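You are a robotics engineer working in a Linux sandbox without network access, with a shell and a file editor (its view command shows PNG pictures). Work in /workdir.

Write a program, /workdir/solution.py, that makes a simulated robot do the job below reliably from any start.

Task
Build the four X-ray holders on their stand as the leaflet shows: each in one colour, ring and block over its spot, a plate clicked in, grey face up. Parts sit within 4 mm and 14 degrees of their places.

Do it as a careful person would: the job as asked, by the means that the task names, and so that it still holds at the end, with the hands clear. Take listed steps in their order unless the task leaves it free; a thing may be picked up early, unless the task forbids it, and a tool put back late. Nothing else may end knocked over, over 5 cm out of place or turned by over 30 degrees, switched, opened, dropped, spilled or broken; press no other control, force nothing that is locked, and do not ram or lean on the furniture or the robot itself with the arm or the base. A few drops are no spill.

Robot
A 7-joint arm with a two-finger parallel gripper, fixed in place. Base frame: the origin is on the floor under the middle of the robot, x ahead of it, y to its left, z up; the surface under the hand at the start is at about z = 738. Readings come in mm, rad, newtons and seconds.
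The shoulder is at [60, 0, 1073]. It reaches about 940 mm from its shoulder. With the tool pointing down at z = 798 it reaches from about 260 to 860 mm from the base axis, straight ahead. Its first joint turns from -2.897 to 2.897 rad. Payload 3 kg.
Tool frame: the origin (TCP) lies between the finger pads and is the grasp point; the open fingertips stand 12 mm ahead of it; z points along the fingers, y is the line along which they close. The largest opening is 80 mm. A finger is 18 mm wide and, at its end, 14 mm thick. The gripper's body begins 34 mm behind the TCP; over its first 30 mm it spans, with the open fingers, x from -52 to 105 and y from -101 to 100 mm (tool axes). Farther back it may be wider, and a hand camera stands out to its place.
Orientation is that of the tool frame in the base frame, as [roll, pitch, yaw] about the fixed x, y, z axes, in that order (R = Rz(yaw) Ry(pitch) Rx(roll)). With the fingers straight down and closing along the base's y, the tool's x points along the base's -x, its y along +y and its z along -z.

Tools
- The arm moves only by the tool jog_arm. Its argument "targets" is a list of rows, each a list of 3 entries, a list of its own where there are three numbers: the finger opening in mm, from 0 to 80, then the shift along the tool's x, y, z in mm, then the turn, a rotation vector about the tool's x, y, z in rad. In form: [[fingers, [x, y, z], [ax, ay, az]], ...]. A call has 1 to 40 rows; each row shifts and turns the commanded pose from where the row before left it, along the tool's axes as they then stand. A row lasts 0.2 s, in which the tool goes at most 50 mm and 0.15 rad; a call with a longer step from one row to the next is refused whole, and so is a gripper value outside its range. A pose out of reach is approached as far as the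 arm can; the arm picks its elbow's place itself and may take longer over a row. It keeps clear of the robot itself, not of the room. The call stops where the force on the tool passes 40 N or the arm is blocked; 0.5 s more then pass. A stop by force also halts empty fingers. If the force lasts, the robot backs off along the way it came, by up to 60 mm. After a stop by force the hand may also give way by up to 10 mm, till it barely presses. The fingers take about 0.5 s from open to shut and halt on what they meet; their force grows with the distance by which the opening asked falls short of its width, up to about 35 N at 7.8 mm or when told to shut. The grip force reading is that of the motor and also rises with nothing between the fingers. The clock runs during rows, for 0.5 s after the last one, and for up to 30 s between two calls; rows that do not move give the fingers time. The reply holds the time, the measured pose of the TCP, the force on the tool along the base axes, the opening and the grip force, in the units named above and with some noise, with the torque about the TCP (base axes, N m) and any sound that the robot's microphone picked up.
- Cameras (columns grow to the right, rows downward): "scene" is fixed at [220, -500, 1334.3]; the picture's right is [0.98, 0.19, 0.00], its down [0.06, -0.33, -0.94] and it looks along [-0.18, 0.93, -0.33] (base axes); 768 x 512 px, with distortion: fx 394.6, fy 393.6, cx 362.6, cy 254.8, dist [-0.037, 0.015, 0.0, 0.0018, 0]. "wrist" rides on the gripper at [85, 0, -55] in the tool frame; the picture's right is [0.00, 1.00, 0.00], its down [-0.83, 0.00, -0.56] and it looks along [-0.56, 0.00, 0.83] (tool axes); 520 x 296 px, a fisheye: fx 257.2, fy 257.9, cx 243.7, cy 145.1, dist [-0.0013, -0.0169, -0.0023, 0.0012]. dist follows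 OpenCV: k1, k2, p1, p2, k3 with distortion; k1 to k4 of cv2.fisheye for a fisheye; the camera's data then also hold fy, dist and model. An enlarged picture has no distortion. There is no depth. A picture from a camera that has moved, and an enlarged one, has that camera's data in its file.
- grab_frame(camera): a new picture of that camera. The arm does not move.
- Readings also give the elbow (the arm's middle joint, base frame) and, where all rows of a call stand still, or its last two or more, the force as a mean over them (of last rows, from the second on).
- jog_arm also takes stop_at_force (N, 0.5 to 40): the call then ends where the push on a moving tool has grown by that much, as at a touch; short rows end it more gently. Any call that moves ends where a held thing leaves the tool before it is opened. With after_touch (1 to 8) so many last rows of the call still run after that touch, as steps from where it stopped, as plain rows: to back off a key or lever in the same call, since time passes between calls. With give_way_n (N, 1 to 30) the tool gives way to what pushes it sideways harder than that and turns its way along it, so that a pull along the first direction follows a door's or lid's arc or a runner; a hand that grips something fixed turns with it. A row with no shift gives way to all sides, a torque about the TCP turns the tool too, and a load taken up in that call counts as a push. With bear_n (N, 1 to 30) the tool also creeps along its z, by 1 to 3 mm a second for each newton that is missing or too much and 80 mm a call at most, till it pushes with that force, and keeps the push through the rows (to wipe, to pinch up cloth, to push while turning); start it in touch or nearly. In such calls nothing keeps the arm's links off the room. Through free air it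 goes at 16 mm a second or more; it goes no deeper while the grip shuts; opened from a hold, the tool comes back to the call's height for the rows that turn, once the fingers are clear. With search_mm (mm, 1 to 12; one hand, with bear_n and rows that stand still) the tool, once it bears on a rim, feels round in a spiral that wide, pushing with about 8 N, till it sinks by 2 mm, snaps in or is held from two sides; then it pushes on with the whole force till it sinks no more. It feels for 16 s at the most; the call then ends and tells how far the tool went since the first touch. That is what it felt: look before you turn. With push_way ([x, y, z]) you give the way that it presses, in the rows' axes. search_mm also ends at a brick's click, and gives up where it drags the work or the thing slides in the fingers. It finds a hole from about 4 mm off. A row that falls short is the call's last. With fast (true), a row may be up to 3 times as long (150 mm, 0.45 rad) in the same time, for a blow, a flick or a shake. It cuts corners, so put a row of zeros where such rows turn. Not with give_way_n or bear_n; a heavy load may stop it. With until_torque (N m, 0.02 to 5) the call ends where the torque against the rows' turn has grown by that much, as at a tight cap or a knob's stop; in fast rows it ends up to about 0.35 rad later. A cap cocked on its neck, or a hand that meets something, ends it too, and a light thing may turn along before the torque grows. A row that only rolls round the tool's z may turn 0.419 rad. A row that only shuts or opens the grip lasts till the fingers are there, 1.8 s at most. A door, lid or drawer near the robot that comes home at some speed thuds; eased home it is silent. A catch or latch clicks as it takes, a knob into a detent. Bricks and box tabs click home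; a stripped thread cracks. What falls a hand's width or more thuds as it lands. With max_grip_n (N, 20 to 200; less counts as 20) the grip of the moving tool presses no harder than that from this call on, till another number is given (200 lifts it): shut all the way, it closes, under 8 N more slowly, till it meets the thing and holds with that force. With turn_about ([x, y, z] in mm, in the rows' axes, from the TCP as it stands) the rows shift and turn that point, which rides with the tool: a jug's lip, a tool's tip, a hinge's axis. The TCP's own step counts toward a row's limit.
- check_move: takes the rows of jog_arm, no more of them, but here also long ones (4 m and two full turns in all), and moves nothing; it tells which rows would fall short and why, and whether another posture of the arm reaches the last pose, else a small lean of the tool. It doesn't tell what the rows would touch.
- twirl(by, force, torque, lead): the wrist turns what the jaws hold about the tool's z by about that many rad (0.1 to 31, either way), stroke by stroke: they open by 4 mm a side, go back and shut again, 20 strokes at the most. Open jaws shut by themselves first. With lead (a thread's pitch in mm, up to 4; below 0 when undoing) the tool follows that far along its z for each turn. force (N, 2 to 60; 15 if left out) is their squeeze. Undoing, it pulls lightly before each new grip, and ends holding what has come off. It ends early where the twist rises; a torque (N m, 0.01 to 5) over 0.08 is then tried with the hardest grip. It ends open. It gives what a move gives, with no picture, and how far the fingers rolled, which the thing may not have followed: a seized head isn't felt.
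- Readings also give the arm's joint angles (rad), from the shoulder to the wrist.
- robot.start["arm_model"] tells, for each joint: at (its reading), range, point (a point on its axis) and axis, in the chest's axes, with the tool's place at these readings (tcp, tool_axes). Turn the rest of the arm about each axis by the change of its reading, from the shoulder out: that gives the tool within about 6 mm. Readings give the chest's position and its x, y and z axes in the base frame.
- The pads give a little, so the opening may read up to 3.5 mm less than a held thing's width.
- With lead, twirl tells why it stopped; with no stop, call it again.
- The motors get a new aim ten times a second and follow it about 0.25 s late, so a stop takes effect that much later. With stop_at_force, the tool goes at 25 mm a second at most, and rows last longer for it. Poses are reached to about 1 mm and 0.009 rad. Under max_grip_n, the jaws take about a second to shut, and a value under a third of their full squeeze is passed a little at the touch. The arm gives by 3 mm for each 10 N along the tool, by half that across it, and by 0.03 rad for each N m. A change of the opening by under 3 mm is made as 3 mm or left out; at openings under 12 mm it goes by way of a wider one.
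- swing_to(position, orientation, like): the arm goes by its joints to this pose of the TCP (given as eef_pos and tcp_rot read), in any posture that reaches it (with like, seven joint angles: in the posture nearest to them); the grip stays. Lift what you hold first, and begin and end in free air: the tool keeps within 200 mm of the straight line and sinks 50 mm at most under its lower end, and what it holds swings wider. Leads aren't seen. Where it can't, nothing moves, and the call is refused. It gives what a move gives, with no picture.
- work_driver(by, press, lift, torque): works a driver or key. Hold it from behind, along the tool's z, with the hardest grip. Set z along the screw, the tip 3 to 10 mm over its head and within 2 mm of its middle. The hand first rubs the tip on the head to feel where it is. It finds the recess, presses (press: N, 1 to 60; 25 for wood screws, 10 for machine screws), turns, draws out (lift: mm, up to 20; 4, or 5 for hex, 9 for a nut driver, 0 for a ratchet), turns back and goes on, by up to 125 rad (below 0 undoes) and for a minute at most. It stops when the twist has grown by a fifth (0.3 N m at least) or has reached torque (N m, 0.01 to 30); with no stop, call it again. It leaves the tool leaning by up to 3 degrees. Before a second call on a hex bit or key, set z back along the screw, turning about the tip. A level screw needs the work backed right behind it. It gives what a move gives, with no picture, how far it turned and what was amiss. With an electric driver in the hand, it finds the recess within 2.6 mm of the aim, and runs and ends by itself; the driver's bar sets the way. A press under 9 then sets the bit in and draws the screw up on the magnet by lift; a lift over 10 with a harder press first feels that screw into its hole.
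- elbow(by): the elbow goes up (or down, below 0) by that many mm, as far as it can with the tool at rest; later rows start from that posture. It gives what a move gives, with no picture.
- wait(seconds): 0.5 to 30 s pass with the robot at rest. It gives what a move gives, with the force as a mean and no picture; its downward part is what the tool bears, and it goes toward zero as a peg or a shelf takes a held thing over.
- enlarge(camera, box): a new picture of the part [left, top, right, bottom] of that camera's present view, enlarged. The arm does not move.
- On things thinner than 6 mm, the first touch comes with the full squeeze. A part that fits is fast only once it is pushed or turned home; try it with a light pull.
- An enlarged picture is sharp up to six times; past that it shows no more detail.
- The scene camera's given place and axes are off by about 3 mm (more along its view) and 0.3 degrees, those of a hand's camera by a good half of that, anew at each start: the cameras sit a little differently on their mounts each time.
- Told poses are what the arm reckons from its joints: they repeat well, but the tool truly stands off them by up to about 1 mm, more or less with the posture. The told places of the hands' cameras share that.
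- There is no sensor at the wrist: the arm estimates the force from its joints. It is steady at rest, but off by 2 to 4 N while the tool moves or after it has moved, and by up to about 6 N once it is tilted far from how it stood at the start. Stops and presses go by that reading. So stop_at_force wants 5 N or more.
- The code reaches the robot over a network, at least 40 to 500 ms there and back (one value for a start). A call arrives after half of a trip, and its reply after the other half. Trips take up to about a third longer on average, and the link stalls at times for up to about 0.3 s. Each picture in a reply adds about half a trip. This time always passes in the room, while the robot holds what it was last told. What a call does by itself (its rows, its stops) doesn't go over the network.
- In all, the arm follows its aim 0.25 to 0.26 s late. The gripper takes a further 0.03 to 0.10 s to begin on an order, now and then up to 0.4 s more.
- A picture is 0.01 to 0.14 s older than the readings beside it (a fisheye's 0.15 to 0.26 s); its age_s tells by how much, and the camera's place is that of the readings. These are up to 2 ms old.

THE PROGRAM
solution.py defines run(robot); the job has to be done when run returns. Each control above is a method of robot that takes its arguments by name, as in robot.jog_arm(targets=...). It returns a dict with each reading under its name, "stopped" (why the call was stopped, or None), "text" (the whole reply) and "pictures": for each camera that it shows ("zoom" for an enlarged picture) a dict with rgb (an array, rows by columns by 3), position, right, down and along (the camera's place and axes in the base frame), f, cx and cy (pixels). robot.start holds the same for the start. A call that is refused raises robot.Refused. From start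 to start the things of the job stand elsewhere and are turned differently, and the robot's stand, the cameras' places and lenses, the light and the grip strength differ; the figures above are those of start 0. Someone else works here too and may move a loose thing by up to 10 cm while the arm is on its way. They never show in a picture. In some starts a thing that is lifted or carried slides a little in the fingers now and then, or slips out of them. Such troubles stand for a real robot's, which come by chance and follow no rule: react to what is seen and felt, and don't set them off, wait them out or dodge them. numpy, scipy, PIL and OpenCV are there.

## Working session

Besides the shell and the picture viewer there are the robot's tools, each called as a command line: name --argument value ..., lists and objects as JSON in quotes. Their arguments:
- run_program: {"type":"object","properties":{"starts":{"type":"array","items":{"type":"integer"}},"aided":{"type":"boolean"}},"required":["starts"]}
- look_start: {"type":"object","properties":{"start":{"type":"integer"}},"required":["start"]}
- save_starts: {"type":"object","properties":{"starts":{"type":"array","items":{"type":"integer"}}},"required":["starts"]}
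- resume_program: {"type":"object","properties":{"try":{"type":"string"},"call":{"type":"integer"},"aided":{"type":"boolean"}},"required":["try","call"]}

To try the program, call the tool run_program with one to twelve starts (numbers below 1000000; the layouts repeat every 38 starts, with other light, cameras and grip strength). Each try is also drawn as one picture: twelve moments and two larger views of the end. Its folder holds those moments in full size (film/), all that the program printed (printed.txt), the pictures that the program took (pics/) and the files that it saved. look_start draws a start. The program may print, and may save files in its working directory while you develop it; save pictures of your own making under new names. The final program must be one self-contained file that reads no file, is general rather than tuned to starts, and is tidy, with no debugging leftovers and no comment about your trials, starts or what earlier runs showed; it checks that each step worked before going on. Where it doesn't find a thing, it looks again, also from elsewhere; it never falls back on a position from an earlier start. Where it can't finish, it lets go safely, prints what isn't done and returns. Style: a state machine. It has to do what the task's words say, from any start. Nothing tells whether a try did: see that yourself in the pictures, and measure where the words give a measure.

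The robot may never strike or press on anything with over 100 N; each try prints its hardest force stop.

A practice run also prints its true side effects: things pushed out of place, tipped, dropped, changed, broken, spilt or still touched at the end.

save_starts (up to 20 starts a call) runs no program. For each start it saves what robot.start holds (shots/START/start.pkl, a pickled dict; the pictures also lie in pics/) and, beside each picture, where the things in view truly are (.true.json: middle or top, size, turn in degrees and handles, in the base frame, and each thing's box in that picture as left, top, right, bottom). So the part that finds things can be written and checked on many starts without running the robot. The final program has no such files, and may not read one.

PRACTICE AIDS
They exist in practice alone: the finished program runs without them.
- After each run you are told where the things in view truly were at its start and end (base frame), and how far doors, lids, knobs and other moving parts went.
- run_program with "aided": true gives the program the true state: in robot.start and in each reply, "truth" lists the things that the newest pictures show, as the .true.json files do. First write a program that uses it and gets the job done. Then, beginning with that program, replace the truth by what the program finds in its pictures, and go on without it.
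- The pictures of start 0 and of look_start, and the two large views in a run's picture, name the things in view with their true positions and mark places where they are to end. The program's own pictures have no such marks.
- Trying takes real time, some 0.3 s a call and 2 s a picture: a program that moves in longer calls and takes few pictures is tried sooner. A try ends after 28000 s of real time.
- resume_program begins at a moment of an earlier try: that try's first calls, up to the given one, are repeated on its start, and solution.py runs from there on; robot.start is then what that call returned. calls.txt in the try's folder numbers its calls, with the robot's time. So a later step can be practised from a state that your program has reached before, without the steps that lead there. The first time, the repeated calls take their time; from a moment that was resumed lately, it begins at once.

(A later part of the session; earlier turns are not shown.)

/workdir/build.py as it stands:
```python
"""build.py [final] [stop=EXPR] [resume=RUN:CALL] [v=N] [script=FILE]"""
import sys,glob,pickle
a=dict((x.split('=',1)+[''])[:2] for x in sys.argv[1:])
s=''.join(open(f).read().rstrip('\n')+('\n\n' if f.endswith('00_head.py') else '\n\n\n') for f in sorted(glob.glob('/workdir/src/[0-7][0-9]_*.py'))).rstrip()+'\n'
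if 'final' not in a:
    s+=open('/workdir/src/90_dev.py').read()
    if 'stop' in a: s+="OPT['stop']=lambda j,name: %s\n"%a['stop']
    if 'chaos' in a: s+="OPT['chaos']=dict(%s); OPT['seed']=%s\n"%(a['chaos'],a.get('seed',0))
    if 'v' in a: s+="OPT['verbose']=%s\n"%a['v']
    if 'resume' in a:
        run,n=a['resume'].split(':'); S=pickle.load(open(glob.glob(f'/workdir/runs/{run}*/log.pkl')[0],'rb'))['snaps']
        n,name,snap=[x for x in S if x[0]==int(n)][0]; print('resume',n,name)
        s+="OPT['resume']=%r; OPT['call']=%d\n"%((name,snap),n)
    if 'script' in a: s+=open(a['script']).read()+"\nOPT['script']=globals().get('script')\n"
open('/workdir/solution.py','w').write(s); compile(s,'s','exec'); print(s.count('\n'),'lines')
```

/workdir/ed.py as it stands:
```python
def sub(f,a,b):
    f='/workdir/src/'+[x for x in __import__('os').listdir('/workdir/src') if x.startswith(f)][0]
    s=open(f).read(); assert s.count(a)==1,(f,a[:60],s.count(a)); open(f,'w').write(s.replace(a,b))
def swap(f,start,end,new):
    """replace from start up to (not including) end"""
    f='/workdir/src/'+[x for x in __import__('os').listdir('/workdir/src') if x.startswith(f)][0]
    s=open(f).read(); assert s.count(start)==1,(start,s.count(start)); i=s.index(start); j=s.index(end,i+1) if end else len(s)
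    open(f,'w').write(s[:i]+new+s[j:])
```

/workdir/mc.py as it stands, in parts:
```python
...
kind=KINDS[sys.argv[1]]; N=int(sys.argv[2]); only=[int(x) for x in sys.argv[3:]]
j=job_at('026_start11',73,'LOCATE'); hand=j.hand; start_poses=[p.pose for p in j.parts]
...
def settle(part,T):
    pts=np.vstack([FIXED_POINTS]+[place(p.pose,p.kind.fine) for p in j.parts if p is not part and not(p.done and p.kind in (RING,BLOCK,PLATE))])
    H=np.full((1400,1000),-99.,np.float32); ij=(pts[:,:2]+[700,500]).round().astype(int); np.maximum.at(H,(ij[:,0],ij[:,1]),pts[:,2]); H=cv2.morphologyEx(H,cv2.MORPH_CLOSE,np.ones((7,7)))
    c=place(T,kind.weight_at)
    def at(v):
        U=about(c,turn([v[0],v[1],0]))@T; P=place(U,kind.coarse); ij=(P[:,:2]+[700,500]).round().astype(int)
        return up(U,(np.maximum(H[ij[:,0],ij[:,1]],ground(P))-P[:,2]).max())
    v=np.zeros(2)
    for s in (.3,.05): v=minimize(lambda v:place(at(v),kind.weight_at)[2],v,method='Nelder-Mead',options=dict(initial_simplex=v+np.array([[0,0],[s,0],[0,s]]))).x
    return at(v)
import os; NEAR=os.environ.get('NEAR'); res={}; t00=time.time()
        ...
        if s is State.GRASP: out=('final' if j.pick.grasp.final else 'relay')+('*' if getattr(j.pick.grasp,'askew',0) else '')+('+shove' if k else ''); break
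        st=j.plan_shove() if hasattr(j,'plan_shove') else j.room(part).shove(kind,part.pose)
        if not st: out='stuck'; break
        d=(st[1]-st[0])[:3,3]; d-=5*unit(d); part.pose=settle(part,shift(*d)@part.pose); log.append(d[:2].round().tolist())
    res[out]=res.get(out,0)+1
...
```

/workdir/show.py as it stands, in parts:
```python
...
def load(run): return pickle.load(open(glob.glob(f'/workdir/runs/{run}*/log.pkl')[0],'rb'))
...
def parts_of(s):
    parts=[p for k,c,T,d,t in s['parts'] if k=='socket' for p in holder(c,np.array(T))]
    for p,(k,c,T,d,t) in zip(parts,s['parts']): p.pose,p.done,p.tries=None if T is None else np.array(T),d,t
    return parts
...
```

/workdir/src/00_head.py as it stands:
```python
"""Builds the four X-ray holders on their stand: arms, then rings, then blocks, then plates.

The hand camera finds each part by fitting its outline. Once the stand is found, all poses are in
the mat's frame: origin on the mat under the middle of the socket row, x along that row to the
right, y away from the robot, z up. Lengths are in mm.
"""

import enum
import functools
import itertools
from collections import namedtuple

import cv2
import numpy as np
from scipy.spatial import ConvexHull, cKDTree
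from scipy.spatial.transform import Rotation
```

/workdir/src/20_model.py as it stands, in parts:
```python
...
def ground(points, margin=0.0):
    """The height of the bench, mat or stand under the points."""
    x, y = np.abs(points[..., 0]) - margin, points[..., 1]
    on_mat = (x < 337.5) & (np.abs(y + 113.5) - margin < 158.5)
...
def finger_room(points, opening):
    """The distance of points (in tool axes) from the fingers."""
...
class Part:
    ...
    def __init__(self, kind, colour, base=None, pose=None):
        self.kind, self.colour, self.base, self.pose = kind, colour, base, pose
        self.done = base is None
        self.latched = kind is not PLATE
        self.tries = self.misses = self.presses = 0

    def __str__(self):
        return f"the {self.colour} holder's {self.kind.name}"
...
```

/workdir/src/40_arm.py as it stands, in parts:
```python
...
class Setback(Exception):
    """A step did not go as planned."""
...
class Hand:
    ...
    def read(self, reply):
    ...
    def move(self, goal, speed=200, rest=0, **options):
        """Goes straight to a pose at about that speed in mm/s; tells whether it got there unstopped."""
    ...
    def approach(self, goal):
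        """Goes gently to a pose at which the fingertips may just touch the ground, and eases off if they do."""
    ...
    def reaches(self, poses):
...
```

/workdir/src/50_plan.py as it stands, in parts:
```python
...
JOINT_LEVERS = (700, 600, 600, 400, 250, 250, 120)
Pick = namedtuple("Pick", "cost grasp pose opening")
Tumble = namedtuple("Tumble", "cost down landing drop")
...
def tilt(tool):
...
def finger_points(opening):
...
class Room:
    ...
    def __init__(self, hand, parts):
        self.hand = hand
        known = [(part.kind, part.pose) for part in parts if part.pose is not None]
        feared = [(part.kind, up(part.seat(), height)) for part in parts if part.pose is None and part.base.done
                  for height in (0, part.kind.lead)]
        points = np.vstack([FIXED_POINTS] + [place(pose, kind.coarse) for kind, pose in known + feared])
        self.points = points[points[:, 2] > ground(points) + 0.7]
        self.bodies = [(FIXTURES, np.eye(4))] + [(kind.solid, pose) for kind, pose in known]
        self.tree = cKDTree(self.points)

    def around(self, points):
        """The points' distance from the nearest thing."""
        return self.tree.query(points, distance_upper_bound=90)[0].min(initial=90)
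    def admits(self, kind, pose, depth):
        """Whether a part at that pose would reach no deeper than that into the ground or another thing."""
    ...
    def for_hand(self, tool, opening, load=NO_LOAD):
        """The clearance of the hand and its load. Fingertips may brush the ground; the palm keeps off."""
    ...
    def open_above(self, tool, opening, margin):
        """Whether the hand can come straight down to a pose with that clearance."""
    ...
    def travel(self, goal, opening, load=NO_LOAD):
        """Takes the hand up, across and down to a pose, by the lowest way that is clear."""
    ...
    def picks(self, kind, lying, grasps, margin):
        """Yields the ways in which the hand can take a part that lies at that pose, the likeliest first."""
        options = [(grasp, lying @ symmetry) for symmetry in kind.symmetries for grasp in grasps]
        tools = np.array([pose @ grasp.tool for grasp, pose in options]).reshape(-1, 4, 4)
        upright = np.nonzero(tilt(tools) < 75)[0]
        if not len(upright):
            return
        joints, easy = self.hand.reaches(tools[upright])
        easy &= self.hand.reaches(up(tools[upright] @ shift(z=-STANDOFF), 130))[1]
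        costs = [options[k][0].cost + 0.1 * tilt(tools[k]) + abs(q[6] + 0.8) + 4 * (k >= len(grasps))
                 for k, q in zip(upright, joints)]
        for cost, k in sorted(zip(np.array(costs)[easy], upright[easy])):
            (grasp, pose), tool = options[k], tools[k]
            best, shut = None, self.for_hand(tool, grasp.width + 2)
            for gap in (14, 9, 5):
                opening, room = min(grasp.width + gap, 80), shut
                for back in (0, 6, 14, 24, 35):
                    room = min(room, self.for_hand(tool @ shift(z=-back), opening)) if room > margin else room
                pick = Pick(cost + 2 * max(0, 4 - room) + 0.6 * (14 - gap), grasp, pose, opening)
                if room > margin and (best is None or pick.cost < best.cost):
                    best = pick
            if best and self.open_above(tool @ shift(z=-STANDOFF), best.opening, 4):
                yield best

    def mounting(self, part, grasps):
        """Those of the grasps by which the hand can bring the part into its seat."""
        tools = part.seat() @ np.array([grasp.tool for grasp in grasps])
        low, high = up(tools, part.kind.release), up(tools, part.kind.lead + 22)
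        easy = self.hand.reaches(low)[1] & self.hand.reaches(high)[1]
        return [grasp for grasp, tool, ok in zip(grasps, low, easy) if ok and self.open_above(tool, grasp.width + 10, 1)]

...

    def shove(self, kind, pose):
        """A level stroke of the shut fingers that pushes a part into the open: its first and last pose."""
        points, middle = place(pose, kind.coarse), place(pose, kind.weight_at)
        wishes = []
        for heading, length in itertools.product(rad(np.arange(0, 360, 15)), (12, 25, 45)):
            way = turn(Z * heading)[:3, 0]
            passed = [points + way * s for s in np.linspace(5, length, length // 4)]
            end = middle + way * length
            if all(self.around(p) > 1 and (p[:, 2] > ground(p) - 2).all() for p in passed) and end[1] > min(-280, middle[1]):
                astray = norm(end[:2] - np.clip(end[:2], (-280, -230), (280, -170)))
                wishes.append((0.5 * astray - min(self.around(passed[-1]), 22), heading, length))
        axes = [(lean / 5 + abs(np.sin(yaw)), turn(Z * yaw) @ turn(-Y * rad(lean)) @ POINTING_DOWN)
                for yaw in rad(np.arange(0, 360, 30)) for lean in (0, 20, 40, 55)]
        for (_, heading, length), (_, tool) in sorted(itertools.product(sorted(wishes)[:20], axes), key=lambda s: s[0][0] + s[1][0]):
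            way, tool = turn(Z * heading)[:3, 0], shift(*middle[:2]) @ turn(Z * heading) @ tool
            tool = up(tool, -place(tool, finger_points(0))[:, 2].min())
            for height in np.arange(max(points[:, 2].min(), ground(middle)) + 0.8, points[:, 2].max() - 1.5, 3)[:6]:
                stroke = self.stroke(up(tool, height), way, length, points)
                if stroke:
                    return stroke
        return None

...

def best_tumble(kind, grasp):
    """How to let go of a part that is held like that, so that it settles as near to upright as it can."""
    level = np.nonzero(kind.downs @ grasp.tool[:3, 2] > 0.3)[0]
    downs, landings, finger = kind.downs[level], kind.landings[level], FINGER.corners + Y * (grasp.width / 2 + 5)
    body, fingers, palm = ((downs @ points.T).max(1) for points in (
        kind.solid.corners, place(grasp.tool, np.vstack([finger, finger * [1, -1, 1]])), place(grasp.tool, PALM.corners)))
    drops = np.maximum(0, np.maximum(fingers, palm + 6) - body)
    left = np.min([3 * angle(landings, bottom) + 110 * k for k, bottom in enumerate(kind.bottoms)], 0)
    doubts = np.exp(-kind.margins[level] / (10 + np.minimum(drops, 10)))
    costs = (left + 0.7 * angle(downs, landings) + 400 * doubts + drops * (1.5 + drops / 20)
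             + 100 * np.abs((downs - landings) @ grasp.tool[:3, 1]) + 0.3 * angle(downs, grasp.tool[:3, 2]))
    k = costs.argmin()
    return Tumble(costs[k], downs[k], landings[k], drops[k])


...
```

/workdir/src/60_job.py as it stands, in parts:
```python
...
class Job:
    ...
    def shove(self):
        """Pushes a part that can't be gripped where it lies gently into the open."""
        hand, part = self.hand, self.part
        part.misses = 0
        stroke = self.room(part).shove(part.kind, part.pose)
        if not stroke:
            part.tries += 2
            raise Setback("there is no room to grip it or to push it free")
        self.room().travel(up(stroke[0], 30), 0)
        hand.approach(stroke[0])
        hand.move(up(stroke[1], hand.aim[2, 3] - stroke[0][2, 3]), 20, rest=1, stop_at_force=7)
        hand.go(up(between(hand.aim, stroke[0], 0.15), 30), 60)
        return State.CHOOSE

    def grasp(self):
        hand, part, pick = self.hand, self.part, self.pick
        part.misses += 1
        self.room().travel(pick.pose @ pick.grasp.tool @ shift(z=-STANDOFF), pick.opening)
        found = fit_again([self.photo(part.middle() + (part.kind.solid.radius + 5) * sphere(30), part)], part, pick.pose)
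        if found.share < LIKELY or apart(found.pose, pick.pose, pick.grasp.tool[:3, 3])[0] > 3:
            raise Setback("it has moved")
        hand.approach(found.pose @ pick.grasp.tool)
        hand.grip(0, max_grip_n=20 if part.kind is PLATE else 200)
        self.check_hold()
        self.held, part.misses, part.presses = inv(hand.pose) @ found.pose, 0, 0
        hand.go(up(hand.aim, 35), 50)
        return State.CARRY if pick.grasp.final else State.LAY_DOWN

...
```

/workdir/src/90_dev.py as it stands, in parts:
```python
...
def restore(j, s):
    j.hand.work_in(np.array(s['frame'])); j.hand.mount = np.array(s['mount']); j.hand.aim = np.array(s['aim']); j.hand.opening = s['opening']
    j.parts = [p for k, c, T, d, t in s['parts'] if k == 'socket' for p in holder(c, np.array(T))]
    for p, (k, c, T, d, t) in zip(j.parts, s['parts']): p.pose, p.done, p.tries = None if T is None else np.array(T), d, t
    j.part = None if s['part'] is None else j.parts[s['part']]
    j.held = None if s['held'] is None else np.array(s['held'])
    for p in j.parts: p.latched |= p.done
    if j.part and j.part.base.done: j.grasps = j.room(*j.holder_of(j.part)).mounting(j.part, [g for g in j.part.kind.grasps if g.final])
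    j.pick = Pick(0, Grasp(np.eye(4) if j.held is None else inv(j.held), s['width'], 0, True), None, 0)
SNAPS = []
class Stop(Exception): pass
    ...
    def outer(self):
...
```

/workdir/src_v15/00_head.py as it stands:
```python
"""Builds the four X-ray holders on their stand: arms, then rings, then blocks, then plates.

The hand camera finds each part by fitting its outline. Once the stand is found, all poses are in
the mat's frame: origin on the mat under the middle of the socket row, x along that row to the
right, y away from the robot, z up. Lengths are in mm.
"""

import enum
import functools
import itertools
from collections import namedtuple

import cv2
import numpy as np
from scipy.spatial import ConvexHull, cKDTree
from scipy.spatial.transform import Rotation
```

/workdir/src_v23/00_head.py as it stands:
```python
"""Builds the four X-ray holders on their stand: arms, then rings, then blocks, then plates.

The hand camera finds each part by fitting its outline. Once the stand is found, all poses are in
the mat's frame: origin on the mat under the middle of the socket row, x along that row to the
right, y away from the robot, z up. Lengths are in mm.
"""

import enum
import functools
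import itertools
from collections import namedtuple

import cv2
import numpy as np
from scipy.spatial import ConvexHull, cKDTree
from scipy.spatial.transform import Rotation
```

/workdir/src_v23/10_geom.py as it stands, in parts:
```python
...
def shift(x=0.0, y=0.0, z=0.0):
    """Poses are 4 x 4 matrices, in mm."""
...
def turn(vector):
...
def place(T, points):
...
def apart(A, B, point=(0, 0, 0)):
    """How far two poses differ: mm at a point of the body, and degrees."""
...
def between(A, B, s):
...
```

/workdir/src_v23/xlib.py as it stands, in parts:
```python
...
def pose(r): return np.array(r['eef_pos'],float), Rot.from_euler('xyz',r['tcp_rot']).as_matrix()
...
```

```bash
cd /workdir && python3 - <<'E'
from ed import *
sub('50','Pick = namedtuple("Pick", "cost grasp pose opening")','Pick = namedtuple("Pick", "cost grasp pose opening way_in way_out")')
sub('90',"0, True), None, 0)","0, True), None, 0, 0, 0)")
sub('50','''        self.tree = cKDTree(self.points)
''','''        self.tree = cKDTree(self.points)
        self.roofs = cKDTree(np.vstack([NO_LOAD] + [place(part.pose, part.kind.coarse) for part in parts
                                                    if part.done and part.kind in (RING, BLOCK)]))
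''')
swap('50','        costs = [options[k][0].cost + 0.1','    def mounting','''        costs = [options[k][0].cost + 0.1 * tilt(tools[k]) + abs(q[6] + 0.8) + 30 * max(0, 0.35 - q[5])
                 + 4 * (k >= len(grasps)) for k, q in zip(upright, joints)]
        for cost, k in sorted(zip(np.array(costs)[easy], upright[easy])):
            (grasp, pose), tool = options[k], tools[k]
            openings, shut = [], self.for_hand(tool, grasp.width + 2)
            for gap in (14, 9, 5):
                opening, room = min(grasp.width + gap, 80), shut
                for back in (0, 6, 14, 24, 35):
                    room = min(room, self.for_hand(tool @ shift(z=-back), opening)) if room > margin else room
                if room > margin:
                    openings.append((cost + 2 * max(0, 4 - room) + 0.6 * (14 - gap), opening))
            if openings:
                cost, opening = min(openings)
                ways = self.ways(tool, opening, place(pose, kind.coarse))
                if ways:
                    yield Pick(cost, grasp, pose, opening, *ways)

    def ways(self, tool, opening, load):
        """The shifts from a pose to where the hand comes from, and to where it can rise with its load; or None."""
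        def is_free(way):
            shifts = np.vstack([np.linspace(0.1 * way, way, 15), np.linspace(way, way + 150 * Z, 40)])
            return self.open_above(shift(*way) @ tool, opening, 4) and all(
                self.for_hand(shift(*s) @ tool, opening) > 0 for s in shifts[4:15:3]) and np.isinf(
                self.roofs.query(load + shifts[:, None], distance_upper_bound=1.2)[0]).all()

        for back in np.outer((-STANDOFF, -2 * STANDOFF), tool[:3, 2]):
            if is_free(back):
                return back, 35 * Z if is_free(35 * Z) else back
        return None

''')
sub('60','''self.room().travel(pick.pose @ pick.grasp.tool @ shift(z=-STANDOFF), pick.opening)''','''self.room().travel(shift(*pick.way_in) @ pick.pose @ pick.grasp.tool, pick.opening)''')
sub('60','''hand.go(up(hand.aim, 35), 50)''','''hand.go(shift(*pick.way_out) @ hand.aim, 50)''')
swap('50','    def shove(self','def best_tumble','''    def shove(self, kind, pose, shunned):
        """A level stroke of the shut fingers that pushes a part into the open and to none of the shunned places."""
        points, middle = place(pose, kind.coarse), place(pose, kind.weight_at)
        wishes = []
        for heading, length in itertools.product(rad(np.arange(0, 360, 15)), (12, 25, 45, 70)):
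            way = turn(Z * heading)[:3, 0]
            passed = [points + way * s for s in np.linspace(5, length, length // 4)]
            end = middle + way * length
            if end[1] > min(-280, middle[1]) and all(norm((end - other)[:2]) > 8 for other in shunned) and all(
                    self.admits(kind, shift(*way * s) @ pose, 2) for s in range(5, length + 1, 4)):
                astray = norm(end[:2] - np.clip(end[:2], (-280, -230), (280, -180)))
                wishes.append((0.5 * astray + 0.1 * length - min(self.around(passed[-1]), 22), heading, length))
        axes = [(lean / 5 + abs(np.sin(yaw)), turn(Z * yaw) @ turn(-Y * rad(lean)) @ POINTING_DOWN)
                for yaw in rad(np.arange(0, 360, 15)) for lean in (0, 25, 45, 60, 70)]
        for (_, heading, length), (_, tool) in sorted(itertools.product(sorted(wishes)[:30], axes), key=lambda s: s[0][0] + s[1][0]):
            way, tool = turn(Z * heading)[:3, 0], turn(Z * heading) @ tool
            tool = shift(*middle[:2]) @ tool @ shift(z=-8)
            tool = up(tool, -place(tool, finger_points(0))[:, 2].min())
            for height in np.arange(max(points[:, 2].min(), ground(middle)) + 0.8, points[:, 2].max() - 1.5, 3)[:6]:
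                stroke = self.stroke(up(tool, height), way, length, points)
                if stroke:
                    return stroke
        return None

    def stroke(self, tool, way, length, points):
        """A clear stroke through a pose that moves the points by that length: where it comes from, begins and ends."""
        def at(distance):
            return shift(*way * distance) @ tool

        if self.for_hand(at(length - 40), 0) < -10:
            return None
        touch = next((s for s in range(-80, 10, 2) if finger_room(place(inv(at(s)), points), 0) < 1), None)
        if touch is None or not all(self.for_hand(at(s), 0) > 1.5 for s in np.linspace(touch + length, touch - 5, 12)):
            return None
        first, last = at(touch - 5), at(touch + length)
        ways = [self.ways(end, 0, NO_LOAD) for end in (first, last)]
        if all(ways) and self.hand.reaches([first, last])[1].all() and all(
                finger_room(place(inv(first), points - s), 0) > 1 for s in np.linspace(0, 2 * ways[0][1], 12)):
            return ways[0][1], first, last, ways[1][1]
        return None


''')
swap('60','''        stroke = self.room(part).shove(''','    def grasp(self','''        part.shoved_from.append(place(part.pose, part.kind.weight_at))
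        stroke = self.room(part).shove(part.kind, part.pose, part.shoved_from)
        if not stroke:
            part.tries += 2
            raise Setback("there is no room to grip it or to push it free")
        way_in, first, last, way_out = stroke
        self.room().travel(shift(*way_in) @ first, 0)
        hand.approach(first)
        hand.move(up(last, hand.aim[2, 3] - first[2, 3]), 20, rest=1, stop_at_force=7)
        hand.go(shift(*way_out) @ between(hand.aim, first, 0.1), 60)
        return State.CHOOSE

''')
sub('20','''        self.tries = self.misses = self.presses = 0
''','''        self.tries = self.misses = self.presses = 0
        self.shoved_from = []
''')
s=open('mc.py').read()
s=s.replace("st=j.plan_shove() if hasattr(j,'plan_shove') else j.room(part).shove(kind,part.pose)","part.shoved.append(place(part.pose,kind.weight_at)); st=j.room(part).shove(kind,part.pose,part.shoved)").replace("st[1]-st[0]","st[2]-st[1]")
open('mc.py','w').write(s)
E
export OMP_NUM_THREADS=1 OPENBLAS_NUM_THREADS=1; (timeout 560 ./py -u mc.py plate 40 2 4 6 10 13 14 16 20 28 30 36 38 > tmp/mc_plate.txt; ) & (timeout 560 ./py -u mc.py block 30 1 7 9 10 11 12 13 15 25 28 > tmp/mc_block.txt) ; wait; cat tmp/mc_plate.txt tmp/mc_block.txt
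```

```text
2 stuck [-77.2 -17.3  15.5] down [-0. -0. -1.] x [0.9 0.4 0. ] [] 13s
4 loop [  -1.5 -107.4    1.5] down [-0. -0. -1.] x [0.3 0.9 0. ] [[-3.0, 12.0], [-12.0, 0.0], [-12.0, 0.0], [-12.0, 0.0], [-45.0, 0.0], [12.0, 0.0]] 68s
6 loop [ 35.2 -99.9   9.4] down [ 0.2  0.2 -0.9] x [ 0.7  0.7 -0.2] [[-45.0, 0.0], [-12.0, -3.0], [-10.0, 6.0], [12.0, 3.0], [10.0, 6.0], [-12.0, 3.0]] 70s
10 stuck [-11.2 -66.5  15.5] down [-0. -0. -1.] x [ 0.9 -0.4  0. ] [] 15s
13 relay+shove [  63.7 -131.1    6.6] down [-0.   0.2 -1. ] x [-0.4 -0.9  0. ] [[-12.0, -43.0]] 9s
14 stuck [-75.6 -86.9   9.8] down [ 0.5 -0.  -0.9] x [ 0.3 -0.8 -0.5] [[12.0, -3.0], [12.0, -3.0], [-24.0, -6.0], [12.0, 0.0]] 72s
16 relay+shove [  22.3 -118.6   10.1] down [ 0.4 -0.1  0.9] x [-0.9  0.3 -0.4] [[-18.0, -68.0]] 13s
20 relay+shove [ 49.6 -85.2  11. ] down [-0.2 -0.3 -0.9] x [0.8 0.5 0.2] [[24.0, -6.0], [10.0, 6.0]] 30s
28 stuck [103.5 -46.9  15.3] down [-0.1 -0.1  1. ] x [-0.9 -0.4  0.1] [] 18s
30 stuck [  3.9 -34.6  15.5] down [-0. -0. -1.] x [0.7 0.7 0. ] [] 16s
36 final+shove [  62.4 -117.1   10.5] down [ 0.5  0.1 -0.9] x [ 0.9 -0.2 -0.5] [[18.0, -68.0]] 6s
38 stuck [-78.5 -68.8  15.5] down [-0. -0. -1.] x [-0.9 -0.3  0. ] [] 14s
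plate {'stuck': 6, 'loop': 2, 'relay+shove': 3, 'final+shove': 1} 343s
1 final+shove [ 31.1 -93.   17.8] down [ 0.  -0.5 -0.8] x [ 0.7 -0.7 -0. ] [[-24.0, -6.0]] 25s
7 stuck [ 29.1 -91.6  19.4] down [ 0.  -0.5 -0.9] x [ 0.9 -0.5 -0. ] [[-24.0, -6.0], [-6.0, 10.0], [-8.0, 8.0], [10.0, 6.0], [-10.0, 6.0]] 161s
9 stuck [ 33.  -60.1  13.7] down [-0.  -0.7 -0.7] x [1.  0.1 0. ] [] 47s
10 stuck [  0.9 -51.1  47.2] down [-0.  1. -0.] x [ 0.9 -0.4  0. ] [[0.0, 12.0]] 68s
11 stuck [ 29.  -82.4  31.8] down [ 1.   0.2 -0.2] x [ 0.3  0.1 -1. ] [] 50s
12 stuck [-47.6 -54.7  29.6] down [ 1.  -0.  -0.3] x [ 0.2  0.2 -1. ] [] 42s
13 stuck [-65.2 -43.1  29.6] down [ 1.  -0.  -0.3] x [ 0.2  0.1 -1. ] [] 42s
15 loop [ 56.8 -70.8  12.2] down [ 0.  -0.3 -1. ] x [-0.7  0.7 -0. ] [[-45.0, 0.0], [-12.0, 0.0], [-12.0, 0.0], [-12.0, 3.0], [-12.0, 0.0], [-12.0, 0.0]] 96s
25 final+shove [  24.4 -114.6    7.3] down [ 0.  -0.4 -0.9] x [ 0.7 -0.7 -0. ] [[32.0, -32.0]] 6s
```

```bash
cd /workdir && export OMP_NUM_THREADS=1 OPENBLAS_NUM_THREADS=1 NEAR=1; (timeout 560 ./py -u mc.py ring 120 > tmp/mc_plate.txt; timeout 300 ./py -u mc.py arm 20 >> tmp/mc_plate.txt ) & (timeout 560 ./py -u mc.py block 120 > tmp/mc_block.txt) ; wait; cat tmp/mc_plate.txt tmp/mc_block.txt; python3 build.py
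```

```text
ring {'relay': 75, 'final': 42, 'relay+shove': 3} 87s
2 loop [ -65.9 -164.8    5.6] down [-0.9  0.4  0.1] x [ 0.1 -0.4  0.9] [[12.0, 3.0], [-24.0, -6.0], [-10.0, -6.0], [-12.0, 0.0], [-25.0, 0.0], [-12.0, -3.0]] 63s
3 loop [-223.9 -219.9    5.7] down [ 0.9 -0.5  0.1] x [-0.2  0.4 -0.9] [[23.0, 39.0], [12.0, -3.0], [12.0, 3.0], [12.0, 0.0], [12.0, 3.0], [12.0, 0.0]] 67s
6 loop [  20.  -139.3   13.9] down [ 0.8  0.6 -0. ] x [-0.6 -0.1 -0.8] [[-32.0, -32.0], [3.0, -12.0], [-0.0, -45.0], [3.0, 12.0], [0.0, 12.0], [0.0, 12.0]] 45s
7 loop [-167.6 -128.2    5.6] down [-0.8 -0.6  0. ] x [-0.3  0.5  0.8] [[-49.0, -49.0], [-8.0, -8.0], [-10.0, -6.0], [-10.0, -6.0], [-10.0, -6.0], [-8.0, -8.0]] 54s
block {'relay': 67, 'final': 52, 'relay+shove': 1} 71s
1825 lines
```

```bash
cd /workdir && sed -i 's/    return at(v)$/    return square_up(at(v)) if kind is ARM else at(v)/' mc.py && export OMP_NUM_THREADS=1 OPENBLAS_NUM_THREADS=1 NEAR=1; (timeout 1500 ./py -u mc.py arm 30 > tmp/mc_arm.txt 2>&1 &) ; echo
```

```text
(no output)
```

run_program --starts '[13,14,15,16,17,18,19]' --aided true

```text
start 13: the program ran to its end; ended at 1157 s after 686 calls; force stops 0; side effects: none; picture: runs/028_start13/film.png
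truly, at the start (base frame, mm): teal collared arm middle [347.0, 458.0, 804.0], turned -37.0 degrees; teal aiming ring middle [638.0, 376.0, 750.0], turned 42.0 degrees; teal holder block middle [732.0, 347.0, 742.0], turned -148.0 degrees; orange collared arm middle [301.0, 398.0, 804.0], turned -37.0 degrees; orange aiming ring middle [218.0, 700.0, 750.0], turned -37.0 degrees; orange holder block middle [488.0, 239.0, 748.0], turned 123.0 degrees; purple collared arm middle [295.0, 497.0, 804.0], turned -37.0 degrees; purple aiming ring middle [719.0, 236.0, 740.0], turned -101.0 degrees; purple holder block middle [173.0, 619.0, 748.0], turned -3.0 degrees; green collared arm middle [250.0, 438.0, 804.0], turned -37.0 degrees; green aiming ring middle [291.0, 645.0, 750.0], turned -37.0 degrees; green holder block middle [93.0, 575.0, 743.0], turned -135.0 degrees; sleeved plate middle [419.0, 403.0, 752.0], turned -37.0 degrees; sleeved plate middle [370.0, 339.0, 752.0], turned -37.0 degrees; sleeved plate middle [478.0, 357.0, 752.0], turned -37.0 degrees; sleeved plate middle [429.0, 294.0, 752.0], turned -37.0 degrees
truly, at the end (base frame, mm): teal aiming ring middle [357.0, 579.0, 816.0], turned -37.0 degrees; teal holder block middle [358.0, 581.0, 876.0], turned -37.0 degrees; orange collared arm middle [436.0, 556.0, 818.0], turned -37.0 degrees; orange aiming ring middle [418.0, 532.0, 816.0], turned -37.0 degrees; orange holder block middle [419.0, 534.0, 876.0], turned -37.0 degrees; purple collared arm middle [499.0, 508.0, 818.0], turned -37.0 degrees; purple aiming ring middle [480.0, 484.0, 816.0], turned -37.0 degrees; purple holder block middle [482.0, 486.0, 876.0], turned -37.0 degrees; green collared arm middle [560.0, 461.0, 818.0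], turned -38.0 degrees; green aiming ring middle [542.0, 437.0, 816.0], turned -38.0 degrees; green holder block middle [543.0, 439.0, 876.0], turned -38.0 degrees; sleeved plate middle [476.0, 478.0, 892.0], turned -37.0 degrees; sleeved plate middle [353.0, 573.0, 892.0], turned -37.0 degrees; sleeved plate middle [537.0, 431.0, 892.0], turned -38.0 degrees; sleeved plate middle [413.0, 527.0, 892.0], turned -37.0 degrees; holder stand middle [451.0, 511.0, 766.0], turned -37.0 degrees
All four holders are built.

start 14: the program ran to its end; ended at 1105 s after 743 calls; force stops 0; side effects: none; picture: runs/028_start14/film.png
truly, at the start (base frame, mm): teal collared arm middle [469.0, 485.0, 822.0], turned -46.0 degrees; teal aiming ring middle [823.0, 379.0, 768.0], turned -120.0 degrees; teal holder block middle [632.0, 188.0, 766.0], turned -67.0 degrees; orange collared arm middle [415.0, 433.0, 822.0], turned -46.0 degrees; orange aiming ring middle [379.0, 744.0, 768.0], turned -46.0 degrees; orange holder block middle [620.0, 291.0, 766.0], turned 115.0 degrees; purple collared arm middle [424.0, 531.0, 822.0], turned -46.0 degrees; purple aiming ring middle [847.0, 236.0, 758.0], turned 128.0 degrees; purple holder block middle [358.0, 630.0, 777.0], turned 69.0 degrees; green collared arm middle [370.0, 480.0, 822.0], turned -46.0 degrees; green aiming ring middle [442.0, 678.0, 768.0], turned -46.0 degrees; green holder block middle [279.0, 601.0, 766.0], turned 57.0 degrees; sleeved plate middle [531.0, 420.0, 770.0], turned -46.0 degrees; sleeved plate middle [474.0, 364.0, 770.0], turned -46.0 degrees; sleeved plate middle [583.0, 366.0, 770.0], turned -46.0 degrees; sleeved plate middle [526.0, 310.0, 770.0], turned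 -46.0 degrees
truly, at the end (base frame, mm): teal aiming ring middle [496.0, 603.0, 834.0], turned -46.0 degrees; teal holder block middle [498.0, 605.0, 894.0], turned -46.0 degrees; orange collared arm middle [572.0, 568.0, 836.0], turned -46.0 degrees; orange aiming ring middle [550.0, 547.0, 834.0], turned -46.0 degrees; orange holder block middle [552.0, 549.0, 894.0], turned -46.0 degrees; purple collared arm middle [626.0, 512.0, 836.0], turned -46.0 degrees; purple aiming ring middle [605.0, 491.0, 834.0], turned -46.0 degrees; purple holder block middle [606.0, 492.0, 894.0], turned -46.0 degrees; green collared arm middle [680.0, 456.0, 836.0], turned -46.0 degrees; green aiming ring middle [658.0, 435.0, 834.0], turned -46.0 degrees; green holder block middle [659.0, 437.0, 894.0], turned -46.0 degrees; sleeved plate middle [600.0, 486.0, 910.0], turned -46.0 degrees; sleeved plate middle [491.0, 599.0, 910.0], turned -46.0 degrees; sleeved plate middle [652.0, 431.0, 910.0], turned -46.0 degrees; sleeved plate middle [545.0, 543.0, 910.0], turned -46.0 degrees; holder stand middle [580.0, 521.0, 784.0], turned -46.0 degrees
All four holders are built.

start 15: the program ran to its end; ended at 996 s after 715 calls; force stops 0; side effects: none; picture: runs/028_start15/film.png
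truly, at the start (base frame, mm): teal collared arm middle [590.0, 341.0, 805.0], turned -58.0 degrees; teal aiming ring middle [824.0, 183.0, 752.0], turned -58.0 degrees; teal holder block middle [858.0, 5.0, 739.0], turned -108.0 degrees; orange collared arm middle [526.0, 301.0, 805.0], turned -58.0 degrees; orange aiming ring middle [554.0, 614.0, 752.0], turned -58.0 degrees; orange holder block middle [708.0, 131.0, 749.0], turned -131.0 degrees; purple collared arm middle [555.0, 396.0, 805.0], turned -58.0 degrees; purple aiming ring middle [821.0, 84.0, 752.0], turned 28.0 degrees; purple holder block middle [415.0, 527.0, 749.0], turned -114.0 degrees; green collared arm middle [491.0, 356.0, 805.0], turned -58.0 degrees; green aiming ring middle [602.0, 536.0, 752.0], turned -58.0 degrees; green holder block middle [422.0, 380.0, 749.0], turned -4.0 degrees; sleeved plate middle [637.0, 265.0, 753.0], turned -58.0 degrees; sleeved plate middle [570.0, 222.0, 753.0], turned -58.0 degrees; sleeved plate middle [677.0, 201.0, 753.0], turned -58.0 degrees; sleeved plate middle [609.0, 159.0, 753.0], turned -58.0 degrees
truly, at the end (base frame, mm): teal collared arm middle [666.0, 468.0, 819.0], turned -58.0 degrees; teal aiming ring middle [641.0, 452.0, 817.0], turned -58.0 degrees; teal holder block middle [643.0, 453.0, 877.0], turned -58.0 degrees; orange collared arm middle [707.0, 402.0, 819.0], turned -58.0 degrees; orange aiming ring middle [681.0, 386.0, 817.0], turned -58.0 degrees; orange holder block middle [684.0, 387.0, 877.0], turned -58.0 degrees; purple collared arm middle [749.0, 336.0, 819.0], turned -58.0 degrees; purple aiming ring middle [723.0, 320.0, 817.0], turned -58.0 degrees; purple holder block middle [725.0, 321.0, 877.0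], turned -58.0 degrees; green collared arm middle [790.0, 270.0, 819.0], turned -58.0 degrees; green aiming ring middle [765.0, 254.0, 817.0], turned -58.0 degrees; green holder block middle [766.0, 255.0, 877.0], turned -58.0 degrees; sleeved plate middle [717.0, 316.0, 893.0], turned -58.0 degrees; sleeved plate middle [635.0, 448.0, 893.0], turned -58.0 degrees; sleeved plate middle [759.0, 250.0, 893.0], turned -58.0 degrees; sleeved plate middle [676.0, 383.0, 893.0], turned -58.0 degrees
All four holders are built.

start 16: the program ran to its end; ended at 1126 s after 734 calls; force stops 0; side effects: none; picture: runs/028_start16/film.png
truly, at the start (base frame, mm): teal collared arm middle [434.0, 504.0, 816.0], turned -34.0 degrees; teal aiming ring middle [712.0, 457.0, 762.0], turned -34.0 degrees; teal holder block middle [694.0, 251.0, 760.0], turned -34.0 degrees; orange collared arm middle [392.0, 441.0, 816.0], turned -34.0 degrees; orange aiming ring middle [288.0, 737.0, 762.0], turned -34.0 degrees; orange holder block middle [590.0, 329.0, 760.0], turned -75.0 degrees; purple collared arm middle [379.0, 540.0, 816.0], turned -34.0 degrees; purple aiming ring middle [791.0, 323.0, 760.0], turned 156.0 degrees; purple holder block middle [265.0, 523.0, 760.0], turned 57.0 degrees; green collared arm middle [338.0, 477.0, 816.0], turned -34.0 degrees; green aiming ring middle [365.0, 686.0, 762.0], turned -34.0 degrees; green holder block middle [309.0, 637.0, 760.0], turned 58.0 degrees; sleeved plate middle [509.0, 454.0, 764.0], turned -34.0 degrees; sleeved plate middle [464.0, 387.0, 764.0], turned -34.0 degrees; sleeved plate middle [571.0, 413.0, 764.0], turned -34.0 degrees; sleeved plate middle [527.0, 346.0, 764.0], turned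 -34.0 degrees
truly, at the end (base frame, mm): teal collared arm middle [451.0, 651.0, 830.0], turned -34.0 degrees; teal aiming ring middle [434.0, 626.0, 828.0], turned -34.0 degrees; teal holder block middle [435.0, 628.0, 888.0], turned -34.0 degrees; orange collared arm middle [516.0, 609.0, 830.0], turned -34.0 degrees; orange aiming ring middle [498.0, 583.0, 828.0], turned -34.0 degrees; orange holder block middle [499.0, 586.0, 888.0], turned -34.0 degrees; purple collared arm middle [581.0, 565.0, 830.0], turned -34.0 degrees; purple aiming ring middle [564.0, 540.0, 828.0], turned -34.0 degrees; purple holder block middle [565.0, 542.0, 888.0], turned -34.0 degrees; green collared arm middle [646.0, 522.0, 830.0], turned -34.0 degrees; green aiming ring middle [628.0, 497.0, 828.0], turned -34.0 degrees; green holder block middle [629.0, 500.0, 888.0], turned -35.0 degrees; sleeved plate middle [559.0, 534.0, 904.0], turned -34.0 degrees; sleeved plate middle [429.0, 621.0, 904.0], turned -33.0 degrees; sleeved plate middle [623.0, 492.0, 904.0], turned -36.0 degrees; sleeved plate middle [494.0, 578.0, 904.0], turned -34.0 degrees
All four holders are built.

start 17: the program ran to its end; ended at 985 s after 666 calls; force stops 0; side effects: none; picture: runs/028_start17/film.png
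truly, at the start (base frame, mm): teal collared arm middle [492.0, 363.0, 819.0], turned -47.0 degrees; teal aiming ring middle [674.0, 160.0, 766.0], turned -133.0 degrees; teal holder block middle [727.0, 71.0, 758.0], turned 30.0 degrees; orange collared arm middle [437.0, 312.0, 819.0], turned -47.0 degrees; orange aiming ring middle [246.0, 463.0, 766.0], turned -109.0 degrees; orange holder block middle [624.0, 97.0, 763.0], turned 123.0 degrees; purple collared arm middle [448.0, 411.0, 819.0], turned -47.0 degrees; purple aiming ring middle [828.0, 128.0, 763.0], turned -96.0 degrees; purple holder block middle [315.0, 394.0, 762.0], turned -47.0 degrees; green collared arm middle [393.0, 360.0, 819.0], turned -47.0 degrees; green aiming ring middle [457.0, 583.0, 766.0], turned 150.0 degrees; green holder block middle [353.0, 532.0, 773.0], turned -71.0 degrees; sleeved plate middle [553.0, 297.0, 767.0], turned -47.0 degrees; sleeved plate middle [495.0, 243.0, 767.0], turned -47.0 degrees; sleeved plate middle [604.0, 242.0, 767.0], turned -47.0 degrees; sleeved plate middle [546.0, 188.0, 767.0], turned -47.0 degrees
truly, at the end (base frame, mm): teal collared arm middle [544.0, 502.0, 833.0], turned -47.0 degrees; teal aiming ring middle [521.0, 481.0, 831.0], turned -47.0 degrees; teal holder block middle [523.0, 482.0, 891.0], turned -47.0 degrees; orange collared arm middle [597.0, 445.0, 833.0], turned -47.0 degrees; orange aiming ring middle [574.0, 424.0, 831.0], turned -47.0 degrees; orange holder block middle [576.0, 426.0, 891.0], turned -47.0 degrees; purple collared arm middle [649.0, 388.0, 833.0], turned -47.0 degrees; purple aiming ring middle [627.0, 367.0, 831.0], turned -47.0 degrees; purple holder block middle [629.0, 369.0, 891.0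], turned -47.0 degrees; green collared arm middle [703.0, 331.0, 833.0], turned -47.0 degrees; green aiming ring middle [680.0, 310.0, 831.0], turned -47.0 degrees; green holder block middle [682.0, 311.0, 891.0], turned -47.0 degrees; sleeved plate middle [622.0, 362.0, 907.0], turned -47.0 degrees; sleeved plate middle [517.0, 476.0, 907.0], turned -47.0 degrees; sleeved plate middle [675.0, 305.0, 907.0], turned -47.0 degrees; sleeved plate middle [569.0, 419.0, 907.0], turned -47.0 degrees
All four holders are built.

start 18: the program ran to its end; ended at 1026 s after 733 calls; force stops 0; side effects: none; picture: runs/028_start18/film.png
truly, at the start (base frame, mm): teal collared arm middle [320.0, 577.0, 804.0], turned -31.0 degrees; teal aiming ring middle [600.0, 542.0, 751.0], turned -31.0 degrees; teal holder block middle [658.0, 438.0, 748.0], turned 41.0 degrees; orange collared arm middle [281.0, 512.0, 804.0], turned -31.0 degrees; orange aiming ring middle [164.0, 803.0, 751.0], turned -31.0 degrees; orange holder block middle [500.0, 417.0, 748.0], turned -152.0 degrees; purple collared arm middle [264.0, 610.0, 804.0], turned -31.0 degrees; purple aiming ring middle [763.0, 496.0, 745.0], turned -61.0 degrees; purple holder block middle [201.0, 651.0, 748.0], turned 64.0 degrees; green collared arm middle [225.0, 546.0, 804.0], turned -31.0 degrees; green aiming ring middle [243.0, 756.0, 751.0], turned -31.0 degrees; green holder block middle [45.0, 591.0, 748.0], turned -88.0 degrees; sleeved plate middle [397.0, 530.0, 752.0], turned -31.0 degrees; sleeved plate middle [356.0, 462.0, 752.0], turned -31.0 degrees; sleeved plate middle [461.0, 492.0, 752.0], turned -31.0 degrees; sleeved plate middle [420.0, 423.0, 752.0], turned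 -31.0 degrees
truly, at the end (base frame, mm): teal collared arm middle [330.0, 725.0, 818.0], turned -31.0 degrees; teal aiming ring middle [314.0, 699.0, 816.0], turned -31.0 degrees; teal holder block middle [315.0, 701.0, 876.0], turned -31.0 degrees; orange collared arm middle [397.0, 685.0, 818.0], turned -31.0 degrees; orange aiming ring middle [382.0, 658.0, 816.0], turned -31.0 degrees; orange holder block middle [383.0, 660.0, 876.0], turned -31.0 degrees; purple collared arm middle [464.0, 645.0, 818.0], turned -31.0 degrees; purple aiming ring middle [448.0, 619.0, 816.0], turned -31.0 degrees; purple holder block middle [450.0, 620.0, 876.0], turned -31.0 degrees; green collared arm middle [531.0, 605.0, 818.0], turned -31.0 degrees; green aiming ring middle [515.0, 578.0, 816.0], turned -31.0 degrees; green holder block middle [517.0, 580.0, 876.0], turned -31.0 degrees; sleeved plate middle [445.0, 612.0, 892.0], turned -31.0 degrees; sleeved plate middle [310.0, 693.0, 892.0], turned -31.0 degrees; sleeved plate middle [512.0, 572.0, 892.0], turned -31.0 degrees; sleeved plate middle [379.0, 652.0, 892.0], turned -31.0 degrees
All four holders are built.

start 19: the program ran to its end; ended at 1135 s after 731 calls; force stops 0; side effects: none; picture: runs/028_start19/film.png
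truly, at the start (base frame, mm): teal collared arm middle [472.0, 498.0, 817.0], turned -47.0 degrees; teal aiming ring middle [719.0, 360.0, 764.0], turned 12.0 degrees; teal holder block middle [684.0, 215.0, 761.0], turned 100.0 degrees; orange collared arm middle [417.0, 447.0, 817.0], turned -47.0 degrees; orange aiming ring middle [385.0, 759.0, 764.0], turned -47.0 degrees; orange holder block middle [588.0, 273.0, 761.0], turned -177.0 degrees; purple collared arm middle [428.0, 545.0, 817.0], turned -47.0 degrees; purple aiming ring middle [783.0, 270.0, 764.0], turned 163.0 degrees; purple holder block middle [281.0, 553.0, 761.0], turned 16.0 degrees; green collared arm middle [373.0, 494.0, 817.0], turned -47.0 degrees; green aiming ring middle [402.0, 657.0, 764.0], turned 124.0 degrees; green holder block middle [303.0, 661.0, 779.0], turned -47.0 degrees; sleeved plate middle [533.0, 432.0, 765.0], turned -47.0 degrees; sleeved plate middle [475.0, 378.0, 765.0], turned -47.0 degrees; sleeved plate middle [585.0, 377.0, 765.0], turned -47.0 degrees; sleeved plate middle [526.0, 323.0, 765.0], turned -47.0 degrees
truly, at the end (base frame, mm): teal collared arm middle [523.0, 638.0, 831.0], turned -47.0 degrees; teal aiming ring middle [501.0, 617.0, 830.0], turned -47.0 degrees; teal holder block middle [502.0, 619.0, 890.0], turned -47.0 degrees; orange collared arm middle [576.0, 581.0, 831.0], turned -47.0 degrees; orange aiming ring middle [554.0, 560.0, 830.0], turned -47.0 degrees; orange holder block middle [555.0, 562.0, 890.0], turned -47.0 degrees; purple collared arm middle [629.0, 524.0, 831.0], turned -47.0 degrees; purple aiming ring middle [607.0, 503.0, 830.0], turned -47.0 degrees; purple holder block middle [607.0, 506.0, 890.0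], turned -50.0 degrees; green collared arm middle [683.0, 466.0, 831.0], turned -47.0 degrees; green aiming ring middle [660.0, 446.0, 830.0], turned -47.0 degrees; green holder block middle [662.0, 447.0, 890.0], turned -47.0 degrees; sleeved plate middle [600.0, 500.0, 905.0], turned -50.0 degrees; sleeved plate middle [495.0, 612.0, 905.0], turned -47.0 degrees; sleeved plate middle [655.0, 441.0, 905.0], turned -47.0 degrees; sleeved plate middle [548.0, 556.0, 905.0], turned -47.0 degrees
All four holders are built.
```

```bash
cd /workdir; cat tmp/mc_arm.txt; for s in 13 14 15 16 17 18 19; do ./st.sh 028_start$s | grep -v -E "^(\w+ \w+ #[0-9]+:( relay)? ok;? ?)*( INSPECT PARK.*)?$" | sed -E 's/\w+ \w+ #[0-9]+: ok; //g' | grep -v "SURVEY$" | sed "s/^/$s /"; done; cat > endcheck.py <<'E'
from show import *
for run in sys.argv[1:]:
    P=parts_of(load(run)['snaps'][-1][2]); out={}
    for i,p in enumerate(P):
        if p.kind is STATION or p.pose is None: continue
        N=P[i//5*5].pose@p.kind.seat; pt={ARM:(0,0,125),RING:(0,-36,3),BLOCK:(0,-36,32),PLATE:(0,0,0)}[p.kind]
        out.setdefault(p.kind.name,[]).append('%.1f/%.0f'%min((apart(N,p.pose@s,pt) for s in p.kind.symmetries),key=lambda a:a[1]))
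    print(run,' | '.join(k+' '+' '.join(v) for k,v in out.items()))
E
./py endcheck.py 025_start{6,7,8,9} 026_start1{0,2} 028_start1{3,4,5,6,7,8,9}; awk '/^CARRY the purple holder.s block/{f=1} /^LOCATE/{f=0} f' runs/028_start19/detail.txt | cut -c1-170
```

```text
1 loop [ -35.  -166.1    5.5] down [-0.  -1.   0.1] x [-0.  1.  0.] [[-24.0, -6.0], [-12.0, 0.0], [-12.0, 3.0], [-12.0, 0.0], [-12.0, 0.0], [-12.0, 0.0]] 384s
6 loop [ -60.9 -266.7    9.2] down [-0.  -1.  -0.3] x [-1.   0.3  0. ] [[43.0, 12.0], [0.0, 25.0], [3.0, 12.0], [6.0, -10.0], [-6.0, 24.0], [0.0, 12.0]] 509s
14 green ring #271: relay LOCATE PLAN GRASP CARRY ALIGN LAY_DOWN ok
14 green plate #718: INSPECT PARK <<All four holders are built.>>
15 green plate #690: INSPECT PARK <<All four holders are built.>>
18 green plate #708: INSPECT PARK <<All four holders are built.>>
19 None None #0: FIND_STAND CALIBRATE SURVEY SEARCH
19 green plate #700: INSPECT PARK <<All four holders are built.>>
025_start6 arm 2.3/1 0.7/0 0.6/0 0.6/0 | ring 2.3/2 2.2/3 2.5/3 2.3/3 | block 3.3/2 3.0/2 3.2/2 2.8/2 | plate 3.2/2 2.9/2 2.8/2 2.8/3
025_start7 arm 1.2/0 0.9/0 0.6/0 0.8/0 | ring 1.7/2 1.6/2 1.9/3 1.6/2 | block 2.7/2 2.5/2 2.4/2 2.4/2 | plate 2.7/2 2.5/2 2.4/2 2.6/2
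025_start8 arm 1.0/0 1.2/0 0.8/0 0.3/0 | ring 2.3/2 2.1/2 2.1/3 2.2/3 | block 3.0/2 3.0/2 2.5/2 2.2/2 | plate 2.9/2 2.9/2 2.4/2 2.1/2
025_start9 arm 0.2/0 0.4/0 0.6/0 0.4/0 | ring 1.3/2 1.3/2 1.4/2 1.6/2 | block 1.7/2 2.0/2 2.0/2 2.2/2 | plate 1.5/2 1.8/2 1.9/2 2.1/2
026_start10 arm 0.8/0 0.7/0 0.8/0 1.0/0 | ring 1.8/3 1.7/3 1.7/2 1.7/2 | block 2.6/2 2.4/2 2.3/2 2.5/2 | plate 2.6/2 2.3/2 2.4/2 2.5/2
026_start12 arm 1.2/0 0.5/0 0.5/0 0.5/0 | ring 2.4/3 2.4/3 2.5/3 2.5/3 | block 3.1/2 2.9/2 2.8/3 2.8/2 | plate 2.9/2 2.8/2 2.7/2 2.6/3
028_start13 arm 0.6/0 0.4/0 0.8/0 0.6/0 | ring 2.2/3 2.1/3 2.1/3 2.3/3 | block 2.8/2 2.8/2 2.9/2 2.7/3 | plate 2.8/2 2.8/2 2.8/2 2.5/2
028_start14 arm 0.4/0 0.4/0 0.7/0 2.1/1 | ring 1.6/2 1.6/2 1.5/2 1.7/2 | block 1.8/2 2.0/2 2.1/2 2.9/2 | plate 1.8/2 1.9/2 2.0/2 2.9/2
028_start15 arm 0.7/0 0.9/0 0.6/0 0.8/0 | ring 1.6/2 1.7/2 1.6/2 1.9/2 | block 2.2/2 2.4/2 2.2/2 2.3/2 | plate 2.3/2 2.4/2 2.2/2 2.3/2
028_start16 arm 2.1/1 2.4/1 2.0/1 2.6/2 | ring 1.9/2 1.7/2 1.9/2 2.0/2 | block 2.9/1 3.2/2 2.5/2 3.2/2 | plate 2.9/2 3.1/2 2.5/2 3.3/3
028_start17 arm 0.5/0 0.8/0 0.5/0 0.5/0 | ring 1.4/2 1.7/3 1.8/2 1.6/2 | block 2.1/2 2.3/2 2.4/2 2.3/2 | plate 2.2/3 2.3/2 2.5/2 2.4/2
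028_start18 arm 0.5/0 0.5/0 0.9/0 0.9/0 | ring 1.6/2 1.8/2 1.0/1 1.5/2 | block 1.9/2 2.1/2 2.1/2 2.5/2 | plate 1.9/2 1.9/2 2.2/2 2.4/2
028_start19 arm 1.7/1 2.1/2 2.0/1 0.4/0 | ring 2.5/3 2.4/3 2.4/2 2.3/3 | block 2.8/2 3.2/3 4.0/3 2.4/2 | plate 2.7/2 3.0/3 4.0/3 2.4/2
CARRY the purple holder's block calls 393-396 t635 cpu 0.9
ALIGN the purple holder's block calls 396-403 t642 cpu 0.3
    fit purple block pics [91] x1 share 0.98 n238 [ 38.17  -0.88 160.08] r[ 0.4 -0.1 -0.1]
    fit purple arm pics [91] x1 share 0.42 n64 [38.76  0.31 13.47] r[ 0.8 -0.1  0. ]
    fit purple block pics [92] x1 share 0.98 n236 [ 38.21  -1.15 146.66] r[ 0.8 -0.1  0.2]
    fit purple arm pics [92] x1 share 0.48 n54 [38.8   0.31 13.47] r[ 0.8 -0.1  0. ]
    held vs grasp [ 0.11 -0.14 -0.81] r[-0.3 -0.4 -0.2] seat [ 38.45  -1.14 116.26] r[ 0.8 -0.2  0. ] now [ 39.11  -1.07 140.04] r[ 0.7 -0.2  0.2]
    TRUTH [ 39.1 -28.8 157.5] tilt 1 mine [ 39.2 -28.6 158.6]
    #404 jog_arm t644.1 at [ 38.8   0.1 144.2] F[-0.4  0.2  2.4] w21.6  
    #405 jog_arm t645.6 at [ 39.    0.3 143.2] F[-0.4  0.2  0.7] w31.8  
    #406 jog_arm t646.7 at [ 38.7   0.1 173.1] F[0.3 0.9 0.4] w31.8  
INSERT the purple holder's block calls 403-406 t647 cpu 0.0
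VERIFY the purple holder's block calls 406-420 t667 cpu 1.2
    fit purple arm pics [93, 94] x7 share 0.78 n76 [38.41  0.29 20.72] r[0.8 0.2 0. ]
    fit purple arm pics [95, 96] x1 share 0.78 n92 [38.82 -0.25 13.98] r[ 0.3 -0.1  0. ]
    fit purple ring pics [95, 96] x1 share 0.93 n414 [38.57 -0.06 66.52] r[ 3.1  0.3 -0.1]
    fit purple block pics [95, 96] x1 share 0.96 n471 [ 38.74  -0.75 116.54] r[ 2.5 -0.   0.1]
    TRUTH [ 39.1 -28.8 133.5] tilt 2 mine [ 38.8 -28.8 134.3]
```

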